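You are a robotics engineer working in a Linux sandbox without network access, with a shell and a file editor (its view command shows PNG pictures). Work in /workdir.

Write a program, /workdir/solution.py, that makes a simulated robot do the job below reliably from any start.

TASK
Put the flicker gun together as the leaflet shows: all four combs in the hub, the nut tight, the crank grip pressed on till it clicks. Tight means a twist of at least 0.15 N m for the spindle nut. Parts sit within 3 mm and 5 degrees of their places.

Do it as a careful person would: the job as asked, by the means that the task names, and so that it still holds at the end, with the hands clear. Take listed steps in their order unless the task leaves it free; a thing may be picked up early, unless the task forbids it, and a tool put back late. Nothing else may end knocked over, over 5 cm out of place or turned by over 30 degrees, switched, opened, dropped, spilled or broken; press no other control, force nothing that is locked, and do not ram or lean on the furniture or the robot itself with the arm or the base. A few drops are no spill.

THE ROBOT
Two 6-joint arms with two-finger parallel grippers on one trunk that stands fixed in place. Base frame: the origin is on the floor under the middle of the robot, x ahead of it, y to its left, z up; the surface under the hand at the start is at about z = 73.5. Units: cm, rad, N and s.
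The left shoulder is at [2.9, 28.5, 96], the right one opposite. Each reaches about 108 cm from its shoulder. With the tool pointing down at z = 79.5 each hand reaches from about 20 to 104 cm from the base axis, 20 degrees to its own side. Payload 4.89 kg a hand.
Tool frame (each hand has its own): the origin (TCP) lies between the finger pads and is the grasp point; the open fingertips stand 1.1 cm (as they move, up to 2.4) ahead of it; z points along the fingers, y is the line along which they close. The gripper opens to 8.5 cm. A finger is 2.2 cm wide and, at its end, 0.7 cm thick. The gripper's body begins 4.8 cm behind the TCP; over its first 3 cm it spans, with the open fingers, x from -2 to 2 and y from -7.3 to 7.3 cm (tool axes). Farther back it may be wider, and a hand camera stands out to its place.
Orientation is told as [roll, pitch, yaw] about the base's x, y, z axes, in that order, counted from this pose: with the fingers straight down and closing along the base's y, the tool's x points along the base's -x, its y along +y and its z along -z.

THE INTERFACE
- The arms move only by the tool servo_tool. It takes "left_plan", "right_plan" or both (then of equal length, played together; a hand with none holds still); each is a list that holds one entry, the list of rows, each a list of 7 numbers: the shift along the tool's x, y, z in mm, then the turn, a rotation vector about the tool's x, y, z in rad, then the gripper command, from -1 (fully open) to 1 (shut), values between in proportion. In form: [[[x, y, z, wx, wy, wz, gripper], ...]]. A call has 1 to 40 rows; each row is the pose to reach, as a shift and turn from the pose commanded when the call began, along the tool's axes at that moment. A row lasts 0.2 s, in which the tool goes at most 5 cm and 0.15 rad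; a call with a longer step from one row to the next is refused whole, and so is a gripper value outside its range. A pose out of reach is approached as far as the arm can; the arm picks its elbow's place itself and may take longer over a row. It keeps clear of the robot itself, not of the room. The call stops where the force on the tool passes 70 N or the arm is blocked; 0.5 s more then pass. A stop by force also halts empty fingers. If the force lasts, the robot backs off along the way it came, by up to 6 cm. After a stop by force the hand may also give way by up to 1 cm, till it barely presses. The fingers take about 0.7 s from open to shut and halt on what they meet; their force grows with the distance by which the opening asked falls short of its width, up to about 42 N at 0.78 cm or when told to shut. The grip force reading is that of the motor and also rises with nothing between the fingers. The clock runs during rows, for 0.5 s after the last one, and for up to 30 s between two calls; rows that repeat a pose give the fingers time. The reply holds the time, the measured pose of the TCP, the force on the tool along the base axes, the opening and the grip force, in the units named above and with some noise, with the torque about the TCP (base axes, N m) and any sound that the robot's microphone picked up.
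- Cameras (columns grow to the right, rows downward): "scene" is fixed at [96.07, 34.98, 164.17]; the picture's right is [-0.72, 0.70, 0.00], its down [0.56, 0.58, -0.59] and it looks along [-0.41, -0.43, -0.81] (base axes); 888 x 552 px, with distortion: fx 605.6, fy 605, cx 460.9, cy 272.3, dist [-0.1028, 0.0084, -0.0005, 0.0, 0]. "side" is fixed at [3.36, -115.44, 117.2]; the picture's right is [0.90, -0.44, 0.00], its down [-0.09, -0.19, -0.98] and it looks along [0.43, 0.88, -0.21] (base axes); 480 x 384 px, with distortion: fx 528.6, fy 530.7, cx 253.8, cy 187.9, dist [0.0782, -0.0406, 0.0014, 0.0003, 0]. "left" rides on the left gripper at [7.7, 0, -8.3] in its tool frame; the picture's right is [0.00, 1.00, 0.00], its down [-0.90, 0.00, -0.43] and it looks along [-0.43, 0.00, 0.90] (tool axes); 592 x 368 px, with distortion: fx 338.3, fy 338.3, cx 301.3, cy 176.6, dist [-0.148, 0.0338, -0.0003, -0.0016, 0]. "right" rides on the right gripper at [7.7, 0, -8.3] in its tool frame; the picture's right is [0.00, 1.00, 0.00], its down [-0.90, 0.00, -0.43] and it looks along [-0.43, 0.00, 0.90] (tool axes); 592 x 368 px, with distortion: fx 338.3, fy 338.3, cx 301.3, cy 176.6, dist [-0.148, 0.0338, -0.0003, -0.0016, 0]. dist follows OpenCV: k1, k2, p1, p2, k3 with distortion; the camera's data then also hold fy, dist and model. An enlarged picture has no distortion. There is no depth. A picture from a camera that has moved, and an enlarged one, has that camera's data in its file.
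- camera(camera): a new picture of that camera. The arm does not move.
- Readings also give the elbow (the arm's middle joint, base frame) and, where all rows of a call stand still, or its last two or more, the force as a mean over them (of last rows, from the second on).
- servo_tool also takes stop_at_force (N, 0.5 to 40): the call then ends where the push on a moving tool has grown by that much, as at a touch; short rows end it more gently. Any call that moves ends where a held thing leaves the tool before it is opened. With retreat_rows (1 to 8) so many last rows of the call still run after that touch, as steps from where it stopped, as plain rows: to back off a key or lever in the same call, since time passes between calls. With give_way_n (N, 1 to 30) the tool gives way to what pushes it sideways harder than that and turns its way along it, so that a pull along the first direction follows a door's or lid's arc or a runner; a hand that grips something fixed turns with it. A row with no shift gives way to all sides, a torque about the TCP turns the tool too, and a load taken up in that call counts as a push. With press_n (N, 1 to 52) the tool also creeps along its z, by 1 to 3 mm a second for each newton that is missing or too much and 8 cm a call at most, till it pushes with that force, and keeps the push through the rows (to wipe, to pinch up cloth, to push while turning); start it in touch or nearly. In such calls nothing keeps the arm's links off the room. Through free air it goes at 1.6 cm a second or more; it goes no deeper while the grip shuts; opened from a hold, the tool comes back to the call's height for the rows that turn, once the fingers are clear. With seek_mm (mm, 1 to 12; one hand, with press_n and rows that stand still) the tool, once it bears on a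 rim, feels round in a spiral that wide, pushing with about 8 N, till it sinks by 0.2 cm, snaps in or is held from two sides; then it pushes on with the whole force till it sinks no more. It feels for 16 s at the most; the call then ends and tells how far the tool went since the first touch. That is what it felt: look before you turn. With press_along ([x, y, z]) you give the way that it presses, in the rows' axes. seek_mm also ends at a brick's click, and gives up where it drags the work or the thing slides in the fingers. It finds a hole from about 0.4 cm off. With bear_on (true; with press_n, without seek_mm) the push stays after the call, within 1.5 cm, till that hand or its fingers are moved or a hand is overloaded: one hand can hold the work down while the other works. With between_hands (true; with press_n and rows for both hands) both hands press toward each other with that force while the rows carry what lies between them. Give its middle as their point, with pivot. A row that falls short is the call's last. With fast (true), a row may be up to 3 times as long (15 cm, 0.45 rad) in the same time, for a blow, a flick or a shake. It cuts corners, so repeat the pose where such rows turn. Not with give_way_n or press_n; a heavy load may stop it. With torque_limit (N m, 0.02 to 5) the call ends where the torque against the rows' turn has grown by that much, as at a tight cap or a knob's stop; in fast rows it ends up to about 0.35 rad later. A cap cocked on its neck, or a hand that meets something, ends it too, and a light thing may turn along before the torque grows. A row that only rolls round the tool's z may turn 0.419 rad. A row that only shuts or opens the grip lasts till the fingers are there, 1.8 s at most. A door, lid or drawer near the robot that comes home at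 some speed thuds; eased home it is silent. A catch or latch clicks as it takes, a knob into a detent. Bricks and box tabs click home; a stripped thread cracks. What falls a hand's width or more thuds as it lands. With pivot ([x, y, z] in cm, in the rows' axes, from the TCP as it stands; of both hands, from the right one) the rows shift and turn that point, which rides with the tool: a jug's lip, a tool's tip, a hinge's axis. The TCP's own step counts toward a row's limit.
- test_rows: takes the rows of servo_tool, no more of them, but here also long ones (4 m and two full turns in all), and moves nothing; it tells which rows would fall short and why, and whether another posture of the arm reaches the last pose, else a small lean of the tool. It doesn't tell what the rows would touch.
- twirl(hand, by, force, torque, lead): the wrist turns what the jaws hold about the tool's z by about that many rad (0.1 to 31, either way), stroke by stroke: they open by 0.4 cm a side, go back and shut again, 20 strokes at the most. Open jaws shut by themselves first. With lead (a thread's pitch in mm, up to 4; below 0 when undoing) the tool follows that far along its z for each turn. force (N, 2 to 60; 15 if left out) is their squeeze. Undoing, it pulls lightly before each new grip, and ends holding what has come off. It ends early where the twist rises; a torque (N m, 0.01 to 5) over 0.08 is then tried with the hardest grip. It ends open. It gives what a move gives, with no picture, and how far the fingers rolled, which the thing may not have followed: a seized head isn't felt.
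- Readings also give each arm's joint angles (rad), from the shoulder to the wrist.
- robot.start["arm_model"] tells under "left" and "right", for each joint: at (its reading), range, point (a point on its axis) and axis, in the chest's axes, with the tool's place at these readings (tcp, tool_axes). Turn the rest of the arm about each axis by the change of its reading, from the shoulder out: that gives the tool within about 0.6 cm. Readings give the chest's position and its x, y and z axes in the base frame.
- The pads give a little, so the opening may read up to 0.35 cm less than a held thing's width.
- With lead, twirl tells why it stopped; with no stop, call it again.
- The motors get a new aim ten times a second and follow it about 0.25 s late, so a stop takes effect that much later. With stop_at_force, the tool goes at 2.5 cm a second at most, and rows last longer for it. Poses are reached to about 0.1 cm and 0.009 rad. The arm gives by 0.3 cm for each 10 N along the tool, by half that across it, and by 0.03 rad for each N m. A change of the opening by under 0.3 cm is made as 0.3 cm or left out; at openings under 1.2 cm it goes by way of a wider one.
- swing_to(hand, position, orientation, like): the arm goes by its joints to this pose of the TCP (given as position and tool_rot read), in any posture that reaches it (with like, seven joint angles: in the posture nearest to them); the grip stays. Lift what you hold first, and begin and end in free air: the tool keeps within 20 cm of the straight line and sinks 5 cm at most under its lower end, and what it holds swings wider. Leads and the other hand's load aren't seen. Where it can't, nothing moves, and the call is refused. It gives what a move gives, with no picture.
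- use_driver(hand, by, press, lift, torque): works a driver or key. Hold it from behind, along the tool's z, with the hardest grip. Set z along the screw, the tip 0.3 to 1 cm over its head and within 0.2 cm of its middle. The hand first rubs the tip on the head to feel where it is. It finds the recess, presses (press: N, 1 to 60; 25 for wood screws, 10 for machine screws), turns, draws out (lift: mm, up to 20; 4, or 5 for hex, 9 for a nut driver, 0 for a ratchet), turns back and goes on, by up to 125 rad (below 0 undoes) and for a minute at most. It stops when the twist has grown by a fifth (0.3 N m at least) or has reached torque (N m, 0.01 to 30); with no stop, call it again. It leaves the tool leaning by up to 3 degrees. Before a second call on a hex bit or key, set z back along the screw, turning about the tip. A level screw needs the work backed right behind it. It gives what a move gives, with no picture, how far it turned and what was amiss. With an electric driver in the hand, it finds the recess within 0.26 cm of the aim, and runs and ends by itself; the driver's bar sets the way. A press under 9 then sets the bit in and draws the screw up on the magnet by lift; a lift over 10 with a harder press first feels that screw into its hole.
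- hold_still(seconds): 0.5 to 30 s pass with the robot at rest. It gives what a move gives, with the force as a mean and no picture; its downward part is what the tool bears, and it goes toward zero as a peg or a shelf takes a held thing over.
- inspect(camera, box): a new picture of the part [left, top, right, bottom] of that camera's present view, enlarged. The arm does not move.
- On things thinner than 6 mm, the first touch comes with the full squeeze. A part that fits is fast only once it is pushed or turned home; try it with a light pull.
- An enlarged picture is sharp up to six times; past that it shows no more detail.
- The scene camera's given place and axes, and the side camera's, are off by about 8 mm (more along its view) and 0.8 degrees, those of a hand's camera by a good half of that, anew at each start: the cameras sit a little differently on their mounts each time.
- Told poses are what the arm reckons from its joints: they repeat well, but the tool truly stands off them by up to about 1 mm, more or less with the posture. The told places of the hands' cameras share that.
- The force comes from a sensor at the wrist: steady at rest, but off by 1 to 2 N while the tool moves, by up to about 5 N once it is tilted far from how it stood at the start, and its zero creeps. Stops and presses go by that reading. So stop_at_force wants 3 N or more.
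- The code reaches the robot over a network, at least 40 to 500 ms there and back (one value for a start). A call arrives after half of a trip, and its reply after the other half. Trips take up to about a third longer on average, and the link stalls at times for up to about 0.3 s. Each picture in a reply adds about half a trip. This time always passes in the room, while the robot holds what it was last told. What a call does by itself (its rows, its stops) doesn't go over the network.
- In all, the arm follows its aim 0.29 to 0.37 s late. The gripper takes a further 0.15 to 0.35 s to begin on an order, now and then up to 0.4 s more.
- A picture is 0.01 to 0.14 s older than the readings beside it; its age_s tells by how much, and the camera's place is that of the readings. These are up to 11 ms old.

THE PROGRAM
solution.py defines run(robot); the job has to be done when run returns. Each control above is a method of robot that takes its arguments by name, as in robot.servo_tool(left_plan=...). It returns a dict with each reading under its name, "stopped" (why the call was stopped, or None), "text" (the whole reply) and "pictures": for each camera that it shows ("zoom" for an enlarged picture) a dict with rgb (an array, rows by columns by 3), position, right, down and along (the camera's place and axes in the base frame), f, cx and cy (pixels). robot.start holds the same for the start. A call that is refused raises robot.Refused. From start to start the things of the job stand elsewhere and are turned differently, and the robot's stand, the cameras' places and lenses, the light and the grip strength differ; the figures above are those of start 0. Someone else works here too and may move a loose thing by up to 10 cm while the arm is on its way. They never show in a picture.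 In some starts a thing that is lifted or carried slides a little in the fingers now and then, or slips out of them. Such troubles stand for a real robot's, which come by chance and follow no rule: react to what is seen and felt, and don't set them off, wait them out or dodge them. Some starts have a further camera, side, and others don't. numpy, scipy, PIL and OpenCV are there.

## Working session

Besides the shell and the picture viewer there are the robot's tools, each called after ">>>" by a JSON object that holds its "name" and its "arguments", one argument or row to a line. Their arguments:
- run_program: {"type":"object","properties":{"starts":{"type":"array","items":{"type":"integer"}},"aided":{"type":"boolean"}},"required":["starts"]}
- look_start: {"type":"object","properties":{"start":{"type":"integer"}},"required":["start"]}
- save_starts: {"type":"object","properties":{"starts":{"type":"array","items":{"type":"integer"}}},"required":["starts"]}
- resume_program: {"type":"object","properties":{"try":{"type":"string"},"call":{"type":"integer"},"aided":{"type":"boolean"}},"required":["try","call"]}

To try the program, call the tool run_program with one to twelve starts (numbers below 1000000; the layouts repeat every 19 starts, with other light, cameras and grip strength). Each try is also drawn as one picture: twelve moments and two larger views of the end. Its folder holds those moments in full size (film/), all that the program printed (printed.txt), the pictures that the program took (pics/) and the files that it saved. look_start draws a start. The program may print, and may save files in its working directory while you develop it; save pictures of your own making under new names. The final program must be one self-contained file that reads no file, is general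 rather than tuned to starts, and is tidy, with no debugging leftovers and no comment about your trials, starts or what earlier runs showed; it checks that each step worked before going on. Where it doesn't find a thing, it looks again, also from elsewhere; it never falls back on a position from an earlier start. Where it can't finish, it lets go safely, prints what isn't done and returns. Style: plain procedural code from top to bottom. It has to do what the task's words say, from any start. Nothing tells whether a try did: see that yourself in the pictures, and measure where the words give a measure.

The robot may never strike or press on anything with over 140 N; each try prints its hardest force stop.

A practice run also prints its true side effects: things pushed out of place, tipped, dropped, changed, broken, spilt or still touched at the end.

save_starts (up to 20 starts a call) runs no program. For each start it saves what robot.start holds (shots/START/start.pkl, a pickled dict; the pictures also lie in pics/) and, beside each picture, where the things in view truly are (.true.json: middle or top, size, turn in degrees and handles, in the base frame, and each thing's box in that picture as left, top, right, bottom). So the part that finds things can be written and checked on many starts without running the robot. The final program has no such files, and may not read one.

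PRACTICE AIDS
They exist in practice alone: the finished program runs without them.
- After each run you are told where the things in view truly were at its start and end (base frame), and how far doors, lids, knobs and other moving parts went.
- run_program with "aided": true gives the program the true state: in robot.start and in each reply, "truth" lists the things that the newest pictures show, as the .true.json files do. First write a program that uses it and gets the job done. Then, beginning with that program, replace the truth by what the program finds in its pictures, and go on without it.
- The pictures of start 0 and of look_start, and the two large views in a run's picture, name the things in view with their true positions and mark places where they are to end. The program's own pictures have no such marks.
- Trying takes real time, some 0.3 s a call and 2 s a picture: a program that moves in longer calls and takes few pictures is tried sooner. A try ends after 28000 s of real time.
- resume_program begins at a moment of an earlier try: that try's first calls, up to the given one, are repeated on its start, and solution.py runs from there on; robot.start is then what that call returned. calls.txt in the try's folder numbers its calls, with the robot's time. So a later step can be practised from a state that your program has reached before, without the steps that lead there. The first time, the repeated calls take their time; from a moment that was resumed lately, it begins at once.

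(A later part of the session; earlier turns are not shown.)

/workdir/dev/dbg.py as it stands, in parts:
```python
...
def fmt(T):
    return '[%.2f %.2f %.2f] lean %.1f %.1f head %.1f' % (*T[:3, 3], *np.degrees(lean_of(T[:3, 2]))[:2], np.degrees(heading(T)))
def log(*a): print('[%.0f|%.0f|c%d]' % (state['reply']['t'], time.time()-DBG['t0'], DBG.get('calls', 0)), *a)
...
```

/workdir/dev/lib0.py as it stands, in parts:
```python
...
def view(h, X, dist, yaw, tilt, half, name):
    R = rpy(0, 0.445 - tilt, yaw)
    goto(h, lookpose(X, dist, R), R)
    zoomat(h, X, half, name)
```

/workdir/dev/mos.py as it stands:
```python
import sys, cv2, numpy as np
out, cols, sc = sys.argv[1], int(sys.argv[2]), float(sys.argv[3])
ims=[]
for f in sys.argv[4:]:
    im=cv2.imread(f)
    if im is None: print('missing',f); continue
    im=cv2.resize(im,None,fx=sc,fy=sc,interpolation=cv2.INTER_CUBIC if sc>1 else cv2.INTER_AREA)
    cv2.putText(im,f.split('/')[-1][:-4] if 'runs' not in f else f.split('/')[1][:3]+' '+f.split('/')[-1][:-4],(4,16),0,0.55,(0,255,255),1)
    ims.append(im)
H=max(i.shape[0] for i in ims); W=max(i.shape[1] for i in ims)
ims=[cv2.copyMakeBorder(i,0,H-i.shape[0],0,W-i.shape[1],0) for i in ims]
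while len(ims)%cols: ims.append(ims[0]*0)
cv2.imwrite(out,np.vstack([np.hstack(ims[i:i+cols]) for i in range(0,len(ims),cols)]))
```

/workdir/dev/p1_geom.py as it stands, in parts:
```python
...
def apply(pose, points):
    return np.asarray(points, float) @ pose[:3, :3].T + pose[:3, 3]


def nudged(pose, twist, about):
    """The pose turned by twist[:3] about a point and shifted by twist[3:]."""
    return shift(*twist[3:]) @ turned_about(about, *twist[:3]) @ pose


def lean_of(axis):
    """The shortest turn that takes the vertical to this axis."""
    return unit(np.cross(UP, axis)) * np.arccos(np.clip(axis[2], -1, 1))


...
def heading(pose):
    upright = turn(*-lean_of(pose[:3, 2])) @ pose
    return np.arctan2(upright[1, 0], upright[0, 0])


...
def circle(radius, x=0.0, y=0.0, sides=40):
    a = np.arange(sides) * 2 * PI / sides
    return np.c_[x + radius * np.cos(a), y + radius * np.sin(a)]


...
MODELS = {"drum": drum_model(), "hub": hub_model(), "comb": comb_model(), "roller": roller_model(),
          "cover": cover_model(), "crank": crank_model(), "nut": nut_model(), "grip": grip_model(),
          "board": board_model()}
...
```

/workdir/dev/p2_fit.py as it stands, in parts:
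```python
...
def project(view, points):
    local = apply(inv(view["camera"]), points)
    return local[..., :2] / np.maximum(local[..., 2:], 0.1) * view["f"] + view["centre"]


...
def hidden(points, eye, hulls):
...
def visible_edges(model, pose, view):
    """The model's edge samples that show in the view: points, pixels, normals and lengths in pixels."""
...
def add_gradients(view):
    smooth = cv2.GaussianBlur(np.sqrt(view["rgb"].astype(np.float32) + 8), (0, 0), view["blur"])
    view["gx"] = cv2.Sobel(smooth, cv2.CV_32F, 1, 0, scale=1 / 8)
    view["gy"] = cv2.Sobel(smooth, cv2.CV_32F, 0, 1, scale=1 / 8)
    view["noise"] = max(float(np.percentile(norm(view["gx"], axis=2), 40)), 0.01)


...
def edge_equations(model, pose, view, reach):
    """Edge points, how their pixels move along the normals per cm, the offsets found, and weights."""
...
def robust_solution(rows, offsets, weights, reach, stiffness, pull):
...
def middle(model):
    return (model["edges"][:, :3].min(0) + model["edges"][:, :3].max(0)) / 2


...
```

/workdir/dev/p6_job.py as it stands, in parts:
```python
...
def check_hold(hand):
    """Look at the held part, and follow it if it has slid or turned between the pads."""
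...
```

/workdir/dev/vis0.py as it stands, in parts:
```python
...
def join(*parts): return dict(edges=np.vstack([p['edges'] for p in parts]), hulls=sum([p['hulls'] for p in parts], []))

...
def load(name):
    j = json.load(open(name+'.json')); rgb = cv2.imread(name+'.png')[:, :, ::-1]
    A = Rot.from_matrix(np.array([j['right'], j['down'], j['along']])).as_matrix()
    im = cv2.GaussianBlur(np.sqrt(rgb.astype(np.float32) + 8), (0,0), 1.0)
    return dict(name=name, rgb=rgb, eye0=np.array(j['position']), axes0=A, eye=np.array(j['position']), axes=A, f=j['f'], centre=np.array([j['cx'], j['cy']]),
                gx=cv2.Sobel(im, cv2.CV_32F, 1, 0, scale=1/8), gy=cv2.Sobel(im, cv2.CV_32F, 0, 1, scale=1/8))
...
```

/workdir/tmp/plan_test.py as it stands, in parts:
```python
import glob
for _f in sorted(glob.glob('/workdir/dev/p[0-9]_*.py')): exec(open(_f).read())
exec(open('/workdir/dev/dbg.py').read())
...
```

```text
truly, at the end (base frame, cm): slotted hub middle [65.4, -4.0, 78.9], turned -90.0 degrees; spring comb middle [65.4, -7.8, 79.1], turned -90.0 degrees; spring comb middle [67.0, -38.9, 78.5], turned -90.0 degrees; spring comb middle [69.2, -4.0, 78.9], turned -2.0 degrees; spring comb middle [65.5, -0.2, 78.9], turned 88.0 degrees; flick roller middle [56.0, -36.0, 78.6], turned -90.0 degrees; side cover middle [65.6, 24.4, 76.0], turned 118.0 degrees; crank middle [43.3, 12.6, 74.6], turned -112.0 degrees; spindle nut middle [49.4, 23.2, 75.2], turned -60.0 degrees; crank grip middle [55.9, -55.9, 74.9], turned 94.0 degrees; gun drum middle [63.8, -6.5, 81.1], turned -90.0 degrees; flicker gun work board middle [65.0, -4.0, 74.9], turned -90.0 degrees; leaflet middle [95.9, -6.1, 86.8], turned -88.0 degrees
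[450|591|c253]    lower True [-0.05 -0.19 0.60] lean 0.2 0.3 head -0.0 F [1.7, -0.4, 0.8] M [0.0, 0.1, -0.04] w 0.21 ["stopped in row 5 (right hand): the force on the tool changed by as much as was asked; the commanded pose now lies on the row's line, as far along as t"]
[452|594|c254]    lower True [-0.06 -0.20 0.60] lean 0.2 0.4 head -0.0 F [1.3, 0.2, 1.1] M [0.06, 0.03, -0.03] w 0.21 ["stopped in row 6 (right hand): the force on the tool changed by as much as was asked; the commanded pose now lies on the row's line, as far along as t"]
[460|609|c261]    lower True [0.02 -0.16 0.57] lean -0.2 -0.0 head 2.1 F [0.0, 0.0, 0.8] M [0.05, -0.02, -0.01] w 0.21 ["stopped in row 6 (right hand): the force on the tool changed by as much as was asked; the commanded pose now lies on the row's line, as far along as t"]
[461|613|c262]    lower True [0.01 -0.15 0.58] lean -0.2 0.1 head 2.1 F [0.0, 0.0, 1.3] M [0.08, -0.01, -0.01] w 0.21 ["stopped in row 6 (right hand): the force on the tool changed by as much as was asked; the commanded pose now lies on the row's line, as far along as t"]
[467|624|c267]    lower True [0.05 -0.09 0.60] lean -0.2 0.1 head -1.7 F [0.1, 1.4, 0.1] M [-0.04, 0.0, 0.0] w 0.21 ["stopped in row 6 (right hand): the force on the tool changed by as much as was asked; the commanded pose now lies on the row's line, as far along as t"]
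[469|627|c268]    lower True [0.06 -0.10 0.60] lean -0.2 0.1 head -1.7 F [0.2, 0.7, 0.5] M [0.06, -0.02, -0.01] w 0.21 ["stopped in row 6 (right hand): the force on the tool changed by as much as was asked; the commanded pose now lies on the row's line, as far along as t"]
[474|639|c273]    lower True [0.15 -0.07 0.60] lean 0.4 0.0 head -0.1 F [0.2, 0.7, 0.7] M [0.1, 0.02, 0.0] w 0.21 ["stopped in row 5 (right hand): the force on the tool changed by as much as was asked; the commanded pose now lies on the row's line, as far along as t"]
[476|643|c274]    lower True [0.14 -0.09 0.60] lean 0.3 0.0 head -0.1 F [0.2, 0.6, 0.7] M [0.05, 0.03, 0.0] w 0.21 ["stopped in row 6 (right hand): the force on the tool changed by as much as was asked; the commanded pose now lies on the row's line, as far along as t"]
[477|645|c275] TROUBLE comb the comb catches 0.9 cm above its seat
[477|646|c276]    > camera ['taken'] 
[477|646|c276]    truth [('comb', [65.4, -7.8, 79.1], -90.0, 0), ('comb', [67.0, -38.9, 78.5], -90.0, 2), ('comb', [69.2, -4.0, 78.9], -2.0, 1), ('comb', [65.5, -0.2, 78.9], 88.0, 1)]






























done

start 13: the program ran to its end; ended at 1027 s after 383 calls; force stops 0; side effects: gun grip is still touched; picture: runs/011_start13/film.png
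truly, at the start (base frame, cm): slotted hub middle [66.2, -46.1, 76.0], turned 167.0 degrees; spring comb middle [77.0, -16.8, 78.5], turned -90.0 degrees; spring comb middle [77.0, -28.8, 78.5], turned -90.0 degrees; spring comb middle [84.5, -16.9, 78.5], turned -90.0 degrees; spring comb middle [84.5, -28.9, 78.5], turned -90.0 degrees; flick roller middle [66.0, -26.0, 78.6], turned -90.0 degrees; side cover middle [77.8, 32.9, 76.0], turned 20.0 degrees; crank middle [55.6, 31.7, 75.3], turned -18.0 degrees; spindle nut middle [63.4, 29.7, 75.2], turned -168.0 degrees; crank grip middle [62.9, -33.2, 75.8], turned -105.0 degrees; gun drum middle [73.9, 3.4, 81.1], turned -90.0 degrees; flicker gun work board middle [75.0, 6.0, 74.9], turned -90.0 degrees
truly, at the end (base frame, cm): slotted hub middle [75.5, 6.0, 78.9], turned -89.0 degrees; spring comb middle [79.3, 6.1, 78.9], turned 1.0 degrees; spring comb middle [71.8, 5.9, 78.9], turned -179.0 degrees; spring comb middle [75.5, 9.8, 78.9], turned 91.0 degrees; spring comb middle [75.7, 2.2, 78.9], turned -89.0 degrees; flick roller middle [69.4, 9.3, 78.9], turned -10.0 degrees; side cover middle [74.0, 5.9, 84.2], turned -90.0 degrees; crank middle [78.5, 5.9, 86.1], turned 0.0 degrees; spindle nut middle [75.6, 6.0, 87.6], turned 125.0 degrees; crank grip middle [81.8, 5.9, 88.4], turned -179.0 degrees; gun drum middle [74.0, 3.4, 81.2], turned -90.0 degrees; flicker gun work board middle [75.0, 6.0, 74.9], turned -90.0 degrees; leaflet middle [106.0, 3.9, 86.8], turned -90.0 degrees
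c330] == grip
[925|1085|c335]    inspect_gun gun q 0.76 change [0.00 0.12 -0.05] lean -0.0 -0.0 head 0.7 v084
[941|1094|c341]    search grip q 0.88 [65.30 -33.72 75.52] lean -20.9 -78.8 head 165.7 centre [ 62.96 -33.09  75.88] true [([63.0, -33.1, 75.9], -105.0, 81)] v086
[941|1095|c341]    plan right cost 3.3 grasp [-1.07 0.01 4.40] lean -0.6 -56.7 head 179.4 seat 7 | pick tilt 25 str 35.9 roll 0.21 | put tilt 57 str 75.6 roll 1.40 cpu 0.1
[951|1100|c345]    take grip q 0.85 change [0.02 0.03 0.01] lean 0.0 -0.1 head 0.0 v087
[957|1105|c347]    lower True [ 61.29 -32.32  77.53] F [0.0, 1.2, 0.6] M [-0.24, -0.03, -0.13] w 4.72 ["stopped in row 15 (right hand): the force on the tool changed by as much as was asked; the commanded pose now lies on the row's line, as far along as "]
[958|1107|c348] TROUBLE grip a finger met something beside the grip
[958|1108|c349]    > camera ['taken'] 
[958|1108|c349]    truth [('grip', [63.0, -33.1, 75.9], -105.0, 81)]
[962|1110|c351]    > camera ['taken'] 
[962|1110|c351]    truth [('grip', [63.0, -33.1, 75.9], -105.0, 81)]
[962|1110|c351] == grip
[978|1119|c358]    search grip q 0.91 [65.30 -33.70 75.49] lean -20.8 -78.8 head 167.9 centre [ 62.96 -33.08  75.86] true [([63.0, -33.1, 75.9], -105.0, 81)] v089
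[978|1119|c358]    plan right cost 6.1 grasp [-1.70 -0.37 4.73] lean 13.1 -60.5 head -167.7 seat 6 | pick tilt 24 str 40.2 roll 0.21 | put tilt 62 str 74.5 roll 1.40 cpu 0.2
[990|1125|c362]    take grip q 0.91 change [0.01 0.04 -0.00] lean 0.1 -0.2 head -0.0 v090
[995|1128|c364]    lower False [ 61.13 -32.13  77.89] F [0.0, 0.8, -0.3] M [-0.14, 0.0, -0.06] w 4.72 []
[1006|1140|c369]    check_hold grip q 0.87 change [-0.01 -0.01 -0.01] lean -0.2 0.2 head 0.0 v091
[1006|1140|c369]    hold taken 0.82 0.87 [0.03 0.02 0.02] lean -0.0 0.0 head -0.0 w 3.0 [([81.7, 6.0, 92.4], -179.0, 1)] believed [81.66  6.03 92.47]
[1006|1141|c370]    check_seat gun q 0.55 change [0.06 -0.15 0.00] lean -0.0 0.0 head -0.0 v092
[1017|1157|c375]    lower True [0.02 0.03 0.17] lean 0.3 -0.3 head -0.0 F [-1.0, -0.5, 2.2] M [-0.1, -0.02, -0.04] w 3.0 ["stopped in row 25 (right hand): the force on the tool changed by as much as was asked; the commanded pose now lies on the row's line, as far along as "]
[1024|1179|c378]    > servo_tool ['heard: snap'] 42
[1026|1186|c379] TROUBLE grip the grip doesn't click on
[1026|1188|c380]    > camera ['taken'] 
[1026|1188|c380]    truth [('grip', [81.8, 5.9, 88.4], -179.0, 0)]






























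done

start 33: the program ran to its end; ended at 479 s after 258 calls; force stops 0; side effects: gun comb3 is still touched; picture: runs/011_start33/film.png
truly, at the start (base frame, cm): slotted hub middle [50.1, -19.0, 76.0], turned -118.0 degrees; spring comb middle [77.0, -31.8, 78.5], turned -90.0 degrees; spring comb middle [77.0, -43.8, 78.5], turned -90.0 degrees; spring comb middle [84.5, -31.9, 78.5], turned -90.0 degrees; spring comb middle [84.5, -43.9, 78.5], turned -90.0 degrees; flick roller middle [66.0, -41.0, 78.6], turned -90.0 degrees; side cover middle [70.5, 24.6, 76.0], turned 91.0 degrees; crank middle [54.9, 22.5, 75.2], turned 26.0 degrees; spindle nut middle [62.4, 12.7, 75.2], turned -80.0 degrees; crank grip middle [57.9, -50.5, 75.8], turned -118.0 degrees; gun drum middle [73.9, -11.6, 81.1], turned -90.0 degrees; flicker gun work board middle [75.0, -9.0, 74.9], turned -90.0 degrees
truly, at the end (base frame, cm): slotted hub middle [75.6, -8.6, 78.9], turned 179.0 degrees; spring comb middle [77.0, -31.9, 78.5], turned -90.0 degrees; spring comb middle [77.0, -43.9, 78.5], turned -90.0 degrees; spring comb middle [79.3, -8.7, 78.9], turned -2.0 degrees; spring comb middle [75.6, -4.9, 79.1], turned 90.0 degrees; flick roller middle [66.0, -41.0, 78.6], turned -90.0 degrees; side cover middle [70.5, 24.7, 76.0], turned 92.0 degrees; crank middle [54.8, 22.5, 75.2], turned 26.0 degrees; spindle nut middle [62.4, 12.7, 75.2], turned -80.0 degrees; crank grip middle [57.9, -50.5, 75.8], turned -118.0 degrees; gun drum middle [74.0, -11.3, 81.1], turned -90.0 degrees; flicker gun work board middle [75.0, -9.0, 74.9], turned -90.0 degrees; leaflet middle [106.0, -7.5, 86.8], turned -90.0 degrees
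|c234]    lower True [-0.04 -0.23 0.24] lean -0.1 0.1 head -0.1 F [-0.5, -1.4, 0.8] M [0.05, 0.08, -0.01] w 0.2 ["stopped in row 10 (right hand): the force on the tool changed by as much as was asked; the commanded pose now lies on the row's line, as far along as "]
[450|631|c235]    lower True [-0.04 -0.25 0.24] lean -0.2 0.1 head -0.1 F [-0.1, -0.8, 0.5] M [0.03, 0.06, 0.0] w 0.2 ["stopped in row 6 (right hand): the force on the tool changed by as much as was asked; the commanded pose now lies on the row's line, as far along as t"]
[456|642|c239]    lower True [0.01 -0.12 0.24] lean -0.1 0.1 head 1.9 F [0.5, -0.9, 1.2] M [-0.06, 0.05, 0.0] w 0.2 ["stopped in row 9 (right hand): the force on the tool changed by as much as was asked; the commanded pose now lies on the row's line, as far along as t"]
[458|646|c240]    lower True [0.02 -0.12 0.24] lean 0.0 0.1 head 1.9 F [-0.1, -1.1, 0.4] M [0.03, 0.05, 0.01] w 0.2 ["stopped in row 6 (right hand): the force on the tool changed by as much as was asked; the commanded pose now lies on the row's line, as far along as t"]
[464|657|c244]    lower True [0.09 -0.19 0.25] lean 0.0 0.1 head -1.8 F [-1.3, -3.7, 1.1] M [0.08, 0.02, -0.02] w 0.2 ["stopped in row 9 (right hand): the force on the tool changed by as much as was asked; the commanded pose now lies on the row's line, as far along as t"]
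[466|661|c245]    lower True [0.10 -0.20 0.25] lean 0.0 0.1 head -1.8 F [-1.3, -3.2, 1.5] M [-0.04, 0.03, -0.03] w 0.2 ["stopped in row 7 (right hand): the force on the tool changed by as much as was asked; the commanded pose now lies on the row's line, as far along as t"]
[475|677|c252]    lower True [0.13 -0.08 0.26] lean 0.0 0.2 head -0.3 F [-0.4, -0.7, 0.6] M [0.01, -0.07, 0.01] w 0.2 ["stopped in row 10 (right hand): the force on the tool changed by as much as was asked; the commanded pose now lies on the row's line, as far along as "]
[477|681|c253]    lower True [0.14 -0.08 0.26] lean 0.0 0.2 head -0.3 F [-0.1, -1.0, 0.2] M [0.01, -0.03, 0.01] w 0.2 ["stopped in row 7 (right hand): the force on the tool changed by as much as was asked; the commanded pose now lies on the row's line, as far along as t"]
[478|682|c254] TROUBLE comb the comb catches 0.5 cm above its seat
[478|683|c255]    > camera ['taken'] 
[478|683|c255]    truth [('comb', [77.0, -31.9, 78.5], -90.0, 2), ('comb', [77.0, -43.9, 78.5], -90.0, 2), ('comb', [79.3, -8.7, 78.9], -2.0, 1), ('comb', [75.6, -4.9, 79.1], 90.0, 0)]






























done

start 17: the program ran to its end; ended at 377 s after 231 calls; force stops 0; side effects: gun comb2 is still touched; picture: runs/011_start17/film.png
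truly, at the start (base frame, cm): slotted hub middle [54.2, -33.1, 78.6], turned 94.0 degrees; spring comb middle [67.0, -11.8, 78.5], turned -90.0 degrees; spring comb middle [67.0, -23.8, 78.5], turned -90.0 degrees; spring comb middle [74.5, -11.8, 78.5], turned -90.0 degrees; spring comb middle [74.5, -23.8, 78.5], turned -90.0 degrees; flick roller middle [56.0, -21.0, 78.6], turned -90.0 degrees; side cover middle [67.1, 35.0, 76.0], turned 159.0 degrees; crank middle [50.6, 49.2, 75.5], turned -104.0 degrees; spindle nut middle [45.5, 6.6, 74.6], turned -63.0 degrees; crank grip middle [58.8, -25.5, 75.8], turned -51.0 degrees; gun drum middle [63.9, 8.4, 81.1], turned -90.0 degrees; flicker gun work board middle [65.0, 11.0, 74.9], turned -90.0 degrees
truly, at the end (base frame, cm): slotted hub middle [65.1, 11.0, 78.9], turned 89.0 degrees; spring comb middle [67.0, -11.9, 78.5], turned -90.0 degrees; spring comb middle [67.0, -23.9, 78.5], turned -90.0 degrees; spring comb middle [69.6, 10.8, 87.0], turned 0.0 degrees; spring comb middle [74.5, -23.9, 78.5], turned -90.0 degrees; flick roller middle [56.0, -21.0, 78.6], turned -90.0 degrees; side cover middle [67.0, 35.0, 76.0], turned 159.0 degrees; crank middle [50.6, 49.2, 75.5], turned -104.0 degrees; spindle nut middle [45.5, 6.6, 74.6], turned -63.0 degrees; crank grip middle [58.8, -25.4, 75.8], turned -51.0 degrees; gun drum middle [63.5, 8.4, 81.1], turned -90.0 degrees; flicker gun work board middle [65.0, 11.0, 74.9], turned -90.0 degrees; leaflet middle [95.1, 5.2, 86.8], turned -90.0 degrees
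|c205]    lower True [-0.10 -0.12 8.21] lean 0.2 0.4 head -0.2 F [0.4, -0.3, 0.6] M [0.07, 0.09, -0.02] w 0.2 ["stopped in row 8 (right hand): the force on the tool changed by as much as was asked; the commanded pose now lies on the row's line, as far along as t"]
[351|479|c206]    lower True [-0.09 -0.12 8.21] lean 0.2 0.4 head -0.2 F [0.4, -0.5, 1.5] M [0.07, 0.12, -0.01] w 0.2 ["stopped in row 4 (right hand): the force on the tool changed by as much as was asked; the commanded pose now lies on the row's line, as far along as t"]
[359|489|c213]    lower True [-0.03 -0.18 8.23] lean -0.3 -0.0 head 1.6 F [0.1, 0.1, 0.8] M [-0.01, 0.09, -0.02] w 0.2 ["stopped in row 8 (right hand): the force on the tool changed by as much as was asked; the commanded pose now lies on the row's line, as far along as t"]
[361|492|c214]    lower True [-0.03 -0.18 8.23] lean -0.3 -0.0 head 1.6 F [0.3, 0.2, 0.8] M [0.02, 0.06, -0.02] w 0.2 ["stopped in row 5 (right hand): the force on the tool changed by as much as was asked; the commanded pose now lies on the row's line, as far along as t"]
[369|502|c221]    lower True [0.13 -0.10 8.18] lean 0.1 0.3 head -1.7 F [0.8, 0.2, 0.6] M [0.05, 0.08, -0.01] w 0.2 ["stopped in row 7 (right hand): the force on the tool changed by as much as was asked; the commanded pose now lies on the row's line, as far along as t"]
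[370|506|c222]    lower True [0.12 -0.11 8.18] lean 0.1 0.3 head -1.7 F [0.5, -0.1, 0.5] M [0.12, 0.02, -0.01] w 0.2 ["stopped in row 4 (right hand): the force on the tool changed by as much as was asked; the commanded pose now lies on the row's line, as far along as t"]
[374|512|c225]    lower True [0.24 -0.02 8.14] lean 0.1 -0.4 head -0.2 F [0.0, 0.0, 0.7] M [0.03, 0.03, -0.01] w 0.2 ["stopped in row 8 (right hand): the force on the tool changed by as much as was asked; the commanded pose now lies on the row's line, as far along as t"]
[376|515|c226]    lower True [0.24 -0.01 8.14] lean 0.1 -0.4 head -0.2 F [0.2, -0.2, 0.7] M [0.07, 0.03, -0.03] w 0.2 ["stopped in row 3 (right hand): the force on the tool changed by as much as was asked; the commanded pose now lies on the row's line, as far along as t"]
[377|517|c227] TROUBLE comb the comb catches 8.4 cm above its seat
[377|518|c228]    > camera ['taken'] 
[377|518|c228]    truth [('comb', [67.0, -11.9, 78.5], -90.0, 2), ('comb', [67.0, -23.9, 78.5], -90.0, 2), ('comb', [69.6, 10.8, 87.0], 0.0, 11), ('comb', [74.5, -23.9, 78.5], -90.0, 2)]






























done
```

```bash
cd /workdir; for s in 22 26 31 33 29 17; do echo "--- $s"; sed -e 's/\["stopped in row.*//' runs/011_start$s/printed.txt | grep -v '> servo' | awk '/== comb/{buf=""} {buf=buf"\n"$0} END{print buf}' | grep -E 'plan|take|hold|seat|lower' | cut -c1-190 | head -8; done
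```

```text
--- 22
[287|322|c142]    plan right cost 0.5 grasp [2.40 0.00 8.46] lean 0.0 -0.0 head 0.0 seat 0 | pick tilt 4 str 53.7 roll 1.68 | put tilt 0 str 63.3 roll 1.97 cpu 0.1
[297|328|c146]    take comb q 0.69 change [-0.01 0.12 -0.02] lean -0.1 -0.2 head 0.3 v041
[303|331|c148]    lower False [ 66.95 -22.21  82.77] F [0.1, -0.4, 0.5] M [0.05, 0.02, -0.01] w 1.95 []
[309|341|c152]    check_hold comb q 0.66 change [0.08 0.03 0.29] lean 0.1 -1.5 head -0.0 v042
[309|341|c152]    hold taken 0.45 0.66 [0.08 0.10 0.29] lean 0.1 -1.5 head -0.1 w 0.2 [([65.5, -2.8, 93.6], -91.0, 1)] believed [65.52 -2.71 93.94]
[309|342|c153]    check_seat gun q 0.61 change [0.10 0.05 -0.00] lean -0.0 -0.0 head -0.0 v043
[327|370|c161]    lower True [0.02 0.01 0.26] lean -0.1 0.1 head 0.0 F [0.2, 0.4, 1.3] M [0.05, 0.03, 0.0] w 0.2 
[329|373|c162]    lower True [0.04 0.01 0.26] lean -0.1 0.1 head 0.0 F [0.2, 0.5, 1.4] M [0.07, -0.01, -0.01] w 0.2 
--- 26
[258|243|c112]    plan right cost 0.4 grasp [2.40 0.00 8.46] lean 0.0 -0.0 head 0.0 seat 0 | pick tilt 3 str 64.2 roll 1.55 | put tilt 0 str 74.7 roll -1.05 cpu 0.1
[269|249|c116]    take comb q 0.79 change [-0.01 -0.03 -0.01] lean 0.0 -0.1 head -0.1 v034
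[276|253|c118]    lower False [ 79.51 -29.21  82.8 ] F [0.2, 0.0, 0.0] M [-0.01, 0.01, 0.01] w 2.0 []
[288|272|c123]    check_hold comb q 0.70 change [0.12 0.01 -0.01] lean 0.1 -2.5 head -0.0 v035
[288|272|c123]    hold taken 0.49 0.70 [0.12 0.02 -0.01] lean 0.1 -2.5 head -0.0 w 0.2 [([72.0, -16.9, 78.5], -90.0, 2)] believed [70.53  9.78 93.84]
[288|273|c124]    check_seat gun q 0.76 change [-0.06 -0.02 0.00] lean -0.0 0.0 head -0.1 v036
[308|310|c132]    lower True [-0.08 0.02 0.31] lean 0.1 0.3 head -0.3 F [0.5, -0.4, 1.2] M [-0.07, 0.04, -0.01] w 0.2 
[310|313|c133]    lower True [-0.08 -0.00 0.31] lean 0.1 0.3 head -0.3 F [1.0, -0.4, 0.5] M [-0.05, 0.12, -0.02] w 0.2 
--- 31
[297|299|c144]    plan right cost 0.5 grasp [2.40 0.00 8.46] lean 0.0 -0.0 head 0.0 seat 0 | pick tilt 3 str 52.2 roll 1.57 | put tilt 0 str 60.7 roll 1.90 cpu 0.1
[307|306|c148]    take comb q 0.85 change [-0.00 -0.03 -0.01] lean 0.0 -0.1 head 0.0 v041
[314|309|c150]    lower False [ 66.94 -27.16  82.68] F [0.2, 0.5, 0.2] M [-0.08, 0.04, 0.01] w 1.95 []
[320|319|c154]    check_hold comb q 0.71 change [-0.03 -0.01 0.13] lean -0.1 -0.8 head 0.0 v042
[320|319|c154]    hold taken 0.63 0.71 [0.00 -0.02 0.00] lean 0.0 -0.0 head 0.0 w 0.21 [([65.4, -7.7, 93.6], -90.0, 0)] believed [65.42 -7.68 93.52]
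[320|319|c155]    check_seat gun q 0.79 change [-0.02 -0.00 0.00] lean -0.0 -0.0 head 0.0 v043
[337|341|c162]    lower True [0.06 -0.01 0.62] lean -0.3 -0.2 head -0.0 F [-0.1, 0.1, 0.6] M [0.01, 0.01, 0.0] w 0.21 
[339|346|c163]    lower True [0.05 -0.00 0.63] lean -0.3 -0.1 head -0.0 F [-0.2, 0.4, 1.1] M [0.02, 0.0, 0.01] w 0.21 
--- 33
[252|260|c110]    plan right cost 0.4 grasp [2.40 0.00 8.46] lean 0.0 -0.0 head 0.0 seat 0 | pick tilt 3 str 68.3 roll 1.35 | put tilt 0 str 70.6 roll -1.25 cpu 0.1
[260|266|c114]    take comb q 0.74 change [0.00 -0.04 0.01] lean -0.1 0.1 head 0.1 v034
[269|273|c118]    lower False [ 84.56 -44.15  82.81] F [-0.5, 0.0, -0.1] M [-0.01, -0.06, 0.02] w 2.0 []
[280|291|c123]    check_hold comb q 0.62 change [0.28 -0.00 -0.23] lean -0.0 -3.2 head -0.0 v035
[280|291|c123]    hold taken 0.41 0.62 [0.27 0.01 -0.23] lean -0.0 -3.2 head -0.0 w 0.2 [([77.0, -31.9, 78.5], -90.0, 2)] believed [75.47 -5.03 93.69]
[280|293|c124]    check_seat gun q 0.64 change [0.00 -0.01 -0.00] lean 0.0 0.0 head 0.1 v036
[299|323|c130]    lower True [-0.01 0.02 0.25] lean 0.0 -0.2 head -0.1 F [0.1, -1.0, 1.7] M [0.06, 0.02, 0.02] w 0.2 
[300|327|c131]    lower True [-0.03 0.04 0.25] lean 0.0 -0.3 head -0.1 F [0.0, -0.6, 1.4] M [0.08, -0.02, 0.03] w 0.2 
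--- 29
[266|280|c119]    plan right cost 0.4 grasp [2.40 0.00 8.46] lean 0.0 -0.0 head 0.0 seat 1 | pick tilt 3 str 63.5 roll 1.49 | put tilt 0 str 71.6 roll -1.12 cpu 0.1
[277|287|c123]    take comb q 0.79 change [-0.00 0.11 -0.01] lean 0.0 -0.2 head -0.7 v034
[283|291|c125]    lower False [ 79.48 -34.13  82.61] F [-0.6, 0.2, -0.1] M [-0.02, -0.09, 0.02] w 1.99 []
[295|309|c130]    check_hold comb q 0.61 change [0.94 0.00 0.00] lean 0.0 -5.1 head -0.0 v035
[295|309|c130]    hold taken 0.47 0.61 [0.94 0.03 0.00] lean -0.0 -5.1 head -0.1 w 0.21 [([72.0, -21.8, 78.5], -90.0, 2)] believed [70.63  5.27 93.73]
[295|310|c131]    check_seat gun q 0.65 change [-0.09 0.05 -0.00] lean -0.0 0.0 head 0.1 v036
[308|338|c138]    lower True [-0.05 0.03 8.27] lean 0.1 0.5 head -0.1 F [-1.7, -0.2, 0.8] M [0.03, -0.28, 0.05] w 0.21 
[310|342|c139]    lower True [-0.06 0.03 8.27] lean 0.1 0.6 head -0.1 F [-1.3, 0.2, 1.1] M [-0.08, -0.23, 0.04] w 0.21 
--- 17
[182|192|c82]    plan right cost 0.4 grasp [2.40 0.00 8.46] lean 0.0 -0.0 head 0.0 seat 0 | pick tilt 2 str 64.0 roll 1.80 | put tilt 0 str 74.3 roll 0.54 cpu 0.1
[195|200|c87]    take comb q 0.72 change [-0.02 0.02 -0.01] lean -0.3 -0.0 head -0.5 v027
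[201|204|c89]    lower False [ 74.43 -12.18  82.71] F [-0.2, 0.4, 0.6] M [-0.05, -0.01, 0.03] w 2.05 []
[209|221|c93]    check_hold comb q 0.43 change [0.59 0.05 -0.17] lean 0.2 -3.9 head -0.0 v028
[209|221|c93]    hold taken 0.28 0.43 [0.59 0.07 -0.17] lean 0.2 -3.9 head -0.1 w 0.2 [([67.0, -11.8, 78.5], -90.0, 2)] believed [69.61 10.93 93.53]
[209|222|c94]    check_seat gun q 0.82 change [-0.00 0.05 -0.00] lean -0.0 -0.0 head 0.0 v029
[220|247|c101]    lower True [-0.04 -0.01 8.19] lean -0.2 0.3 head 0.1 F [-0.1, -0.3, 0.8] M [0.09, 0.03, 0.02] w 0.2 
[222|250|c102]    lower True [0.00 -0.01 8.19] lean -0.2 0.3 head 0.1 F [-0.6, -0.3, 2.2] M [0.02, 0.03, 0.03] w 0.2 
```

```bash
cd /workdir; python3 dev/mos.py tmp/m.png 3 0.8 $(for s in 22 26 31 33 29 17; do ls runs/011_start$s/*comb_check_hold.jpg | tail -1; done)  $(for s in 22 29 17; do ls runs/011_start$s/*comb_snapshot* runs/011_start$s/*comb_run* 2>/dev/null | tail -1; done); ls runs/011_start17 | tail -20
```

```text
missing runs/011_start22/v044_comb_run.pkl
missing runs/011_start29/v037_comb_run.pkl
missing runs/011_start17/v030_comb_run.pkl
v020_hub_take.pkl
v021_hub_check_hold.jpg
v021_hub_check_hold.pkl
v022_hub_check_seat.jpg
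v022_hub_check_seat.pkl
v023_hub_inspect_gun.jpg
v023_hub_inspect_gun.pkl
v024_hub_inspect_gun.jpg
v024_hub_inspect_gun.pkl
v025_comb_examine.jpg
v025_comb_examine.pkl
v026_comb_examine.jpg
v026_comb_examine.pkl
v027_comb_take.jpg
v027_comb_take.pkl
v028_comb_check_hold.jpg
v028_comb_check_hold.pkl
v029_comb_check_seat.jpg
v029_comb_check_seat.pkl
v030_comb_run.pkl
```

View /workdir/tmp/m.png

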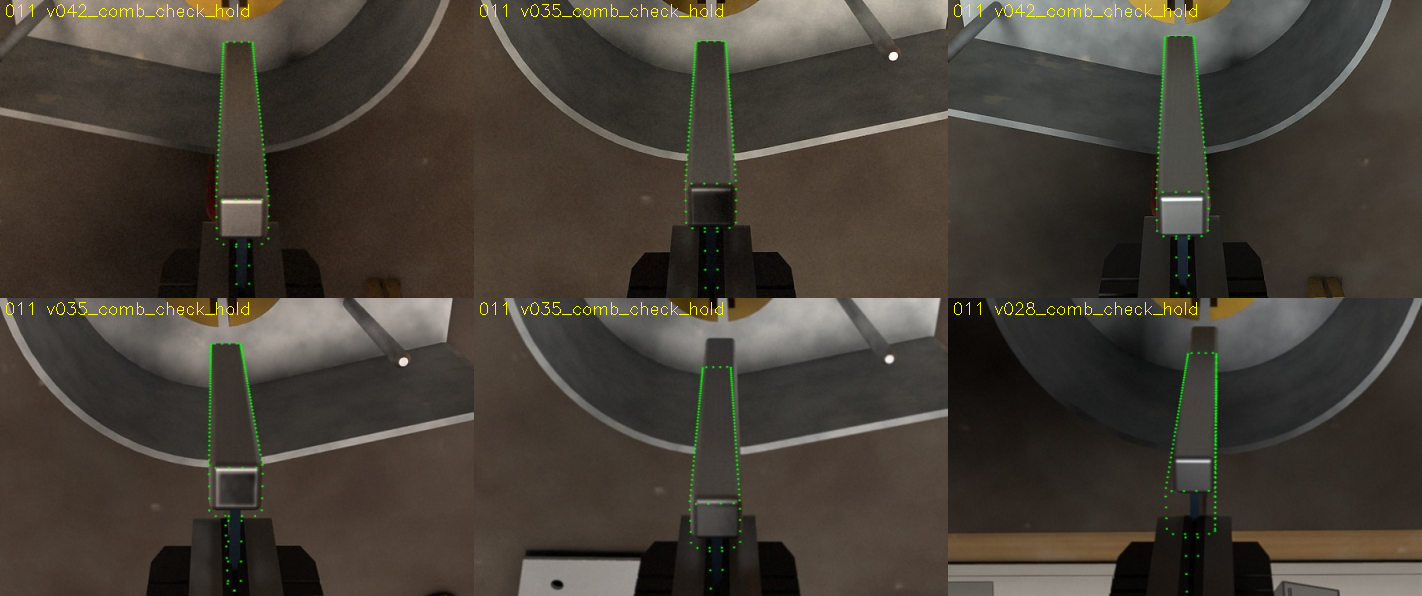

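```bash
cd /workdir; cat > dev/off.py <<'E'
import pickle, glob, json, sys, os, time
for _f in sorted(glob.glob('/workdir/dev/p[0-9]_*.py')): exec(open(_f).read())
NAMES = {'slotted hub':'hub','spring comb':'comb','flick roller':'roller','side cover':'cover','crank':'crank','spindle nut':'nut','crank grip':'grip','gun drum':'drum','flicker gun work board':'board'}
def loadv(f):
    v = pickle.load(open(f,'rb')); add_gradients(v); v['file']=f; return v
def drawn(view, *items, s=1):
    im = cv2.resize(np.ascontiguousarray(view['rgb'][:, :, ::-1]), None, fx=s, fy=s, interpolation=cv2.INTER_CUBIC)
    for model, pose in items:
        for u, v in (visible_edges(MODELS[model] if isinstance(model, str) else model, pose, view)[1]+0.5)*s-0.5:
            cv2.circle(im, (int(u*16), int(v*16)), 12, (0, 255, 0), -1, cv2.LINE_AA, 4)
    return im
def label(im, text):
    cv2.putText(im, text, (4,16), 0, 0.55, (0,255,255), 1); return im
def fmt(T): return '[%.2f %.2f %.2f] lean %.1f %.1f head %.1f' % (*T[:3, 3], *np.degrees(lean_of(T[:3, 2]))[:2], np.degrees(heading(T)))
def mosaic(ims, cols, out='/workdir/tmp/m.png', s=1):
    H=max(i.shape[0] for i in ims); W=max(i.shape[1] for i in ims)
    ims=[cv2.copyMakeBorder(i,0,H-i.shape[0],0,W-i.shape[1],0) for i in ims]
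    while len(ims)%cols: ims.append(ims[0]*0)
    m=np.vstack([np.hstack(ims[i:i+cols]) for i in range(0,len(ims),cols)])
    cv2.imwrite(out,cv2.resize(m,None,fx=s,fy=s,interpolation=cv2.INTER_AREA) if s!=1 else m)
E
sed -n '/^def shapefit/,$p' dev/old/off.py >> dev/off.py 2>/dev/null || true
grep -c shapefit dev/off.py
cat >> dev/off.py <<'E'
def shapefit(make, p, groups, reaches=(10,8,6,4,3,3), prior=0.3, posestiff=1.0):
    "groups: list of [pose, views]"
    from scipy.spatial import cKDTree
    p=np.array(p,float); p0=p.copy()
    for reach in reaches:
        m=make(p); R=[];O=[];W=[]; n=len(p)+6*len(groups); ds=[]
        for k in range(len(p)):
            q=p.copy(); q[k]+=1e-6; e=make(q)['edges']
            if len(e)!=len(m['edges']): q[k]-=2e-6; e=2*m['edges']-make(q)['edges']
            ds.append((e[:,:3]-m['edges'][:,:3])/1e-6)
        for gi,(pose,views) in enumerate(groups):
            for v in views:
                pts,sl,off,w=edge_equations(m,pose,v,reach)
                idx=cKDTree(apply(pose,m['edges'][:,:3])).query(pts)[1]
                rows=np.zeros((len(pts),n)); rows[:,len(p)+6*gi:len(p)+6*gi+6]=np.c_[np.cross(pts-pose[:3,3],sl),sl]
                for k in range(len(p)): rows[:,k]=((ds[k][idx]@pose[:3,:3].T)*sl).sum(1)
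                R.append(rows);O.append(off);W.append(w)
        st=np.r_[1/np.broadcast_to(prior,p.shape)**2, posestiff*np.ones(6*len(groups))]
        step=robust_solution(np.vstack(R),np.concatenate(O),np.concatenate(W),reach,st,np.r_[p0-p,np.zeros(6*len(groups))])
        p+=step[:len(p)]
        for gi,g in enumerate(groups): g[0]=nudged(g[0],step[len(p)+6*gi:len(p)+6*gi+6],g[0][:3,3])
    return p
E
cat > tmp/slides.py <<'E'
exec(open('/workdir/dev/off.py').read())
for d in sorted(glob.glob('/workdir/runs/%s_*'%sys.argv[1])):
    out=[]
    for f in sorted(glob.glob(d+'/*check_hold.pkl')):
        v=pickle.load(open(f,'rb')); n=v['held']['name']; P=v['tool']@v['held']['pose']; c=apply(P,middle(MODELS[n]))
        ts=[t for g in (f,)+tuple(glob.glob(d+'/v%03d*.pkl'%(int(f.split('/v')[-1][:3])+1))) for t in pickle.load(open(g,'rb'))['truth'] if NAMES.get(t['name'])==n and norm(np.array(t['centre'])-c)<3]
        if not ts: out.append(n+' ?'); continue
        t=ts[0]; dd=v['tool'][:3,:3].T@(np.array(t['centre'])-c)
        out.append('%s %.1f,%.1f,%.1f t%d'%(n,*dd,t['tilt']))
    print(d[-7:], ' | '.join(out))
E
python3 tmp/slides.py 011
```

```text
0
_start0 hub -0.1,-0.0,-0.0 t0 | comb 0.0,0.0,0.0 t0 | comb 0.1,-0.0,-0.1 t0 | comb -0.1,-0.0,0.4 t4 | comb -0.1,0.0,0.4 t5 | roller -0.0,-0.0,-0.3 t0 | cover -0.1,-0.0,-0.0 t1 | crank -0.1,-0.1,0.1 t1 | nut -0.1,-0.1,0.0 t3 | grip -0.1,0.1,-0.0 t0
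start11 hub 0.1,-0.0,0.0 t0 | comb -0.0,0.0,0.2 t0 | comb -0.1,-0.0,-0.0 t0 | comb -0.2,-0.0,0.1 t0 | comb -0.1,0.0,-0.0 t1 | roller -0.0,-0.0,0.0 t1 | cover 0.1,0.1,0.1 t1 | crank 0.1,0.0,0.2 t0 | nut 0.2,0.0,0.1 t2 | grip 0.0,-0.0,0.1 t1
start13 hub 0.1,0.0,0.1 t4 | comb -0.1,-0.0,0.4 t4 | comb 0.0,0.0,0.0 t0 | comb 0.0,-0.0,-0.0 t0 | comb 0.1,-0.0,0.0 t0 | roller 0.1,-0.0,0.1 t1 | cover -0.1,0.0,0.1 t0 | crank 0.1,0.1,0.1 t0 | nut 0.1,0.1,0.2 t2 | grip 0.0,0.0,0.1 t1
start17 hub 0.0,0.1,-0.1 t0 | comb -0.3,0.1,1.8 t1
start21 hub -0.1,-0.1,-0.1 t0 | comb 0.0,-0.1,-0.1 t0 | comb -0.1,-0.0,-0.1 t0 | comb -0.0,0.0,-0.1 t0 | comb 0.1,0.0,-0.0 t0 | roller -0.0,-0.0,-0.1 t0
start22 hub 0.0,0.0,0.0 t0 | comb -0.0,-0.1,-0.1 t0 | comb 0.0,0.0,-0.0 t0 | comb -0.1,0.0,-0.0 t1
start26 hub 0.1,-0.0,-0.1 t0 | comb 0.1,0.0,-0.2 t0 | comb 0.0,0.1,0.0 t2
start29 hub 0.1,-0.0,-0.1 t0 | comb -0.0,0.0,-0.2 t0 | comb 0.1,0.0,-0.1 t1
start31 hub -0.1,-0.1,-0.1 t0 | comb 0.0,-0.1,-0.1 t0 | comb -0.0,-0.0,0.1 t3 | comb -0.0,-0.0,-0.1 t0
start33 hub 0.0,-0.1,0.0 t180 | comb 0.1,-0.1,0.0 t0 | comb -0.0,0.0,0.5 t3
_start5 hub -0.0,-0.1,-0.0 t0 | comb -0.1,-0.1,-0.1 t0 | comb 0.0,0.0,-0.0 t0 | comb -0.0,-0.0,-0.2 t0 | comb 0.0,0.0,-0.0 t0 | roller -0.1,-0.1,-0.0 t1 | cover 0.1,0.0,0.1 t0 | crank 0.2,-0.0,0.1 t1 | nut -0.0,-0.1,0.1 t2 | grip 0.0,-0.0,-0.0 t0
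_start9 hub -0.1,0.0,0.1 t178 | comb -0.2,-0.0,0.3 t4 | comb -0.0,0.0,0.2 t2 | comb 0.1,-0.0,-0.2 t0 | comb -0.1,-0.1,-0.1 t2 | roller -0.0,0.0,-0.0 t0 | cover 0.0,-0.0,0.1 t1 | crank -0.1,0.0,0.1 t0 | nut -0.1,-0.1,0.2 t3 | grip 0.0,0.1,-0.0 t0
```

```bash
cd /workdir; cat > tmp/a.py <<'E'
exec(open('/workdir/dev/off.py').read())
ims=[]
for f in ['011_start21/v028','011_start5/v028','011_start11/v028']:
    v=loadv(glob.glob('/workdir/runs/'+f+'*.pkl')[0]); im=v['rgb'][:,:,::-1]
    ims.append(cv2.resize(im[30:330,220:380],None,fx=2.2,fy=2.2,interpolation=cv2.INTER_CUBIC))
v=loadv(glob.glob('/workdir/runs/011_start21/v026*.pkl')[0]); ims.append(cv2.resize(v['rgb'][30:330,170:420,::-1],None,fx=2.2,fy=2.2,interpolation=cv2.INTER_CUBIC))
a=np.hstack(ims)
ims=[]
for f in ['011_start21/v022','011_start5/v029','011_start9/v029','011_start33/v029']:
    v=loadv(glob.glob('/workdir/runs/'+f+'*.pkl')[0]); ims.append(label(np.ascontiguousarray(v['rgb'][20:350,100:500,::-1]),f))
b=np.hstack(ims)
mosaic([a,b],1)
E
python3 tmp/a.py
```

```text
(no output)
```

View /workdir/tmp/m.png

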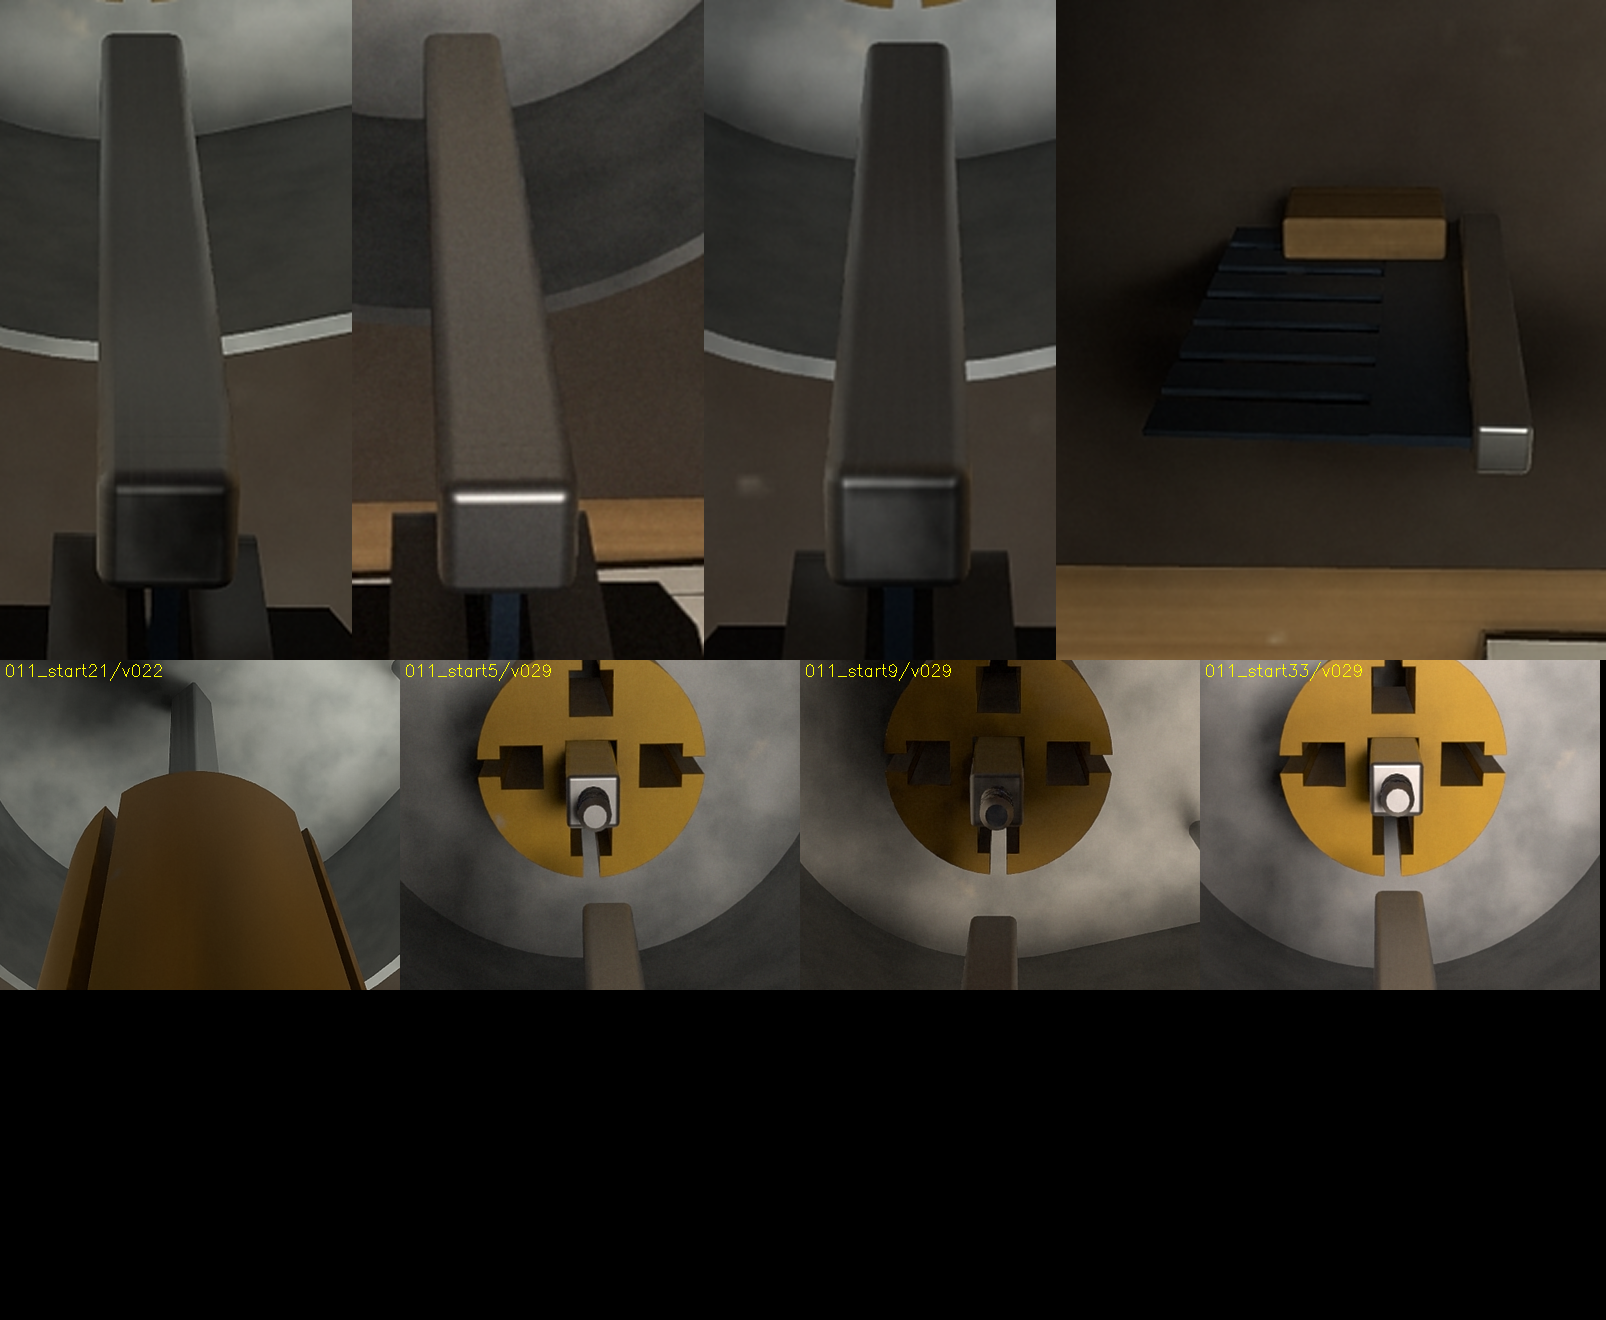

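```bash
cd /workdir; cat > tmp/a.py <<'E'
exec(open('/workdir/dev/off.py').read())
ims=[]
for s in [0,21,22,5,26,9,29,11,31,13,33,17]:
    vs=[loadv(f) for f in sorted(glob.glob(f'/workdir/runs/011_start{s}/v00*.pkl'))]
    X,Y=np.meshgrid(np.arange(115,15,-0.3),np.arange(80,-80,-0.3),indexing='ij'); P=np.stack([X,Y,X*0+74.4],-1).reshape(-1,3)
    out=np.zeros((len(P),3),np.uint8); best=np.full(len(P),9e9)
    for v in vs:
        px=project(v,P); ok=((px>0)&(px<v['size']-1)).all(1)&(apply(inv(v['camera']),P)[:,2]>1)
        ok[ok]&=~hidden(P[ok],v['camera'][:3,3],v['blockers'])
        d=norm(P-v['camera'][:3,3],axis=1)+1e10*~ok
        m=d<best; best[m]=d[m]; q=px[m].round().astype(int); out[m]=v['rgb'][q[:,1],q[:,0],::-1]
    ims.append(label(out.reshape(*X.shape,3).copy(),str(s)))
mosaic(ims,3)
E
python3 tmp/a.py
```

```text
(no output)
```

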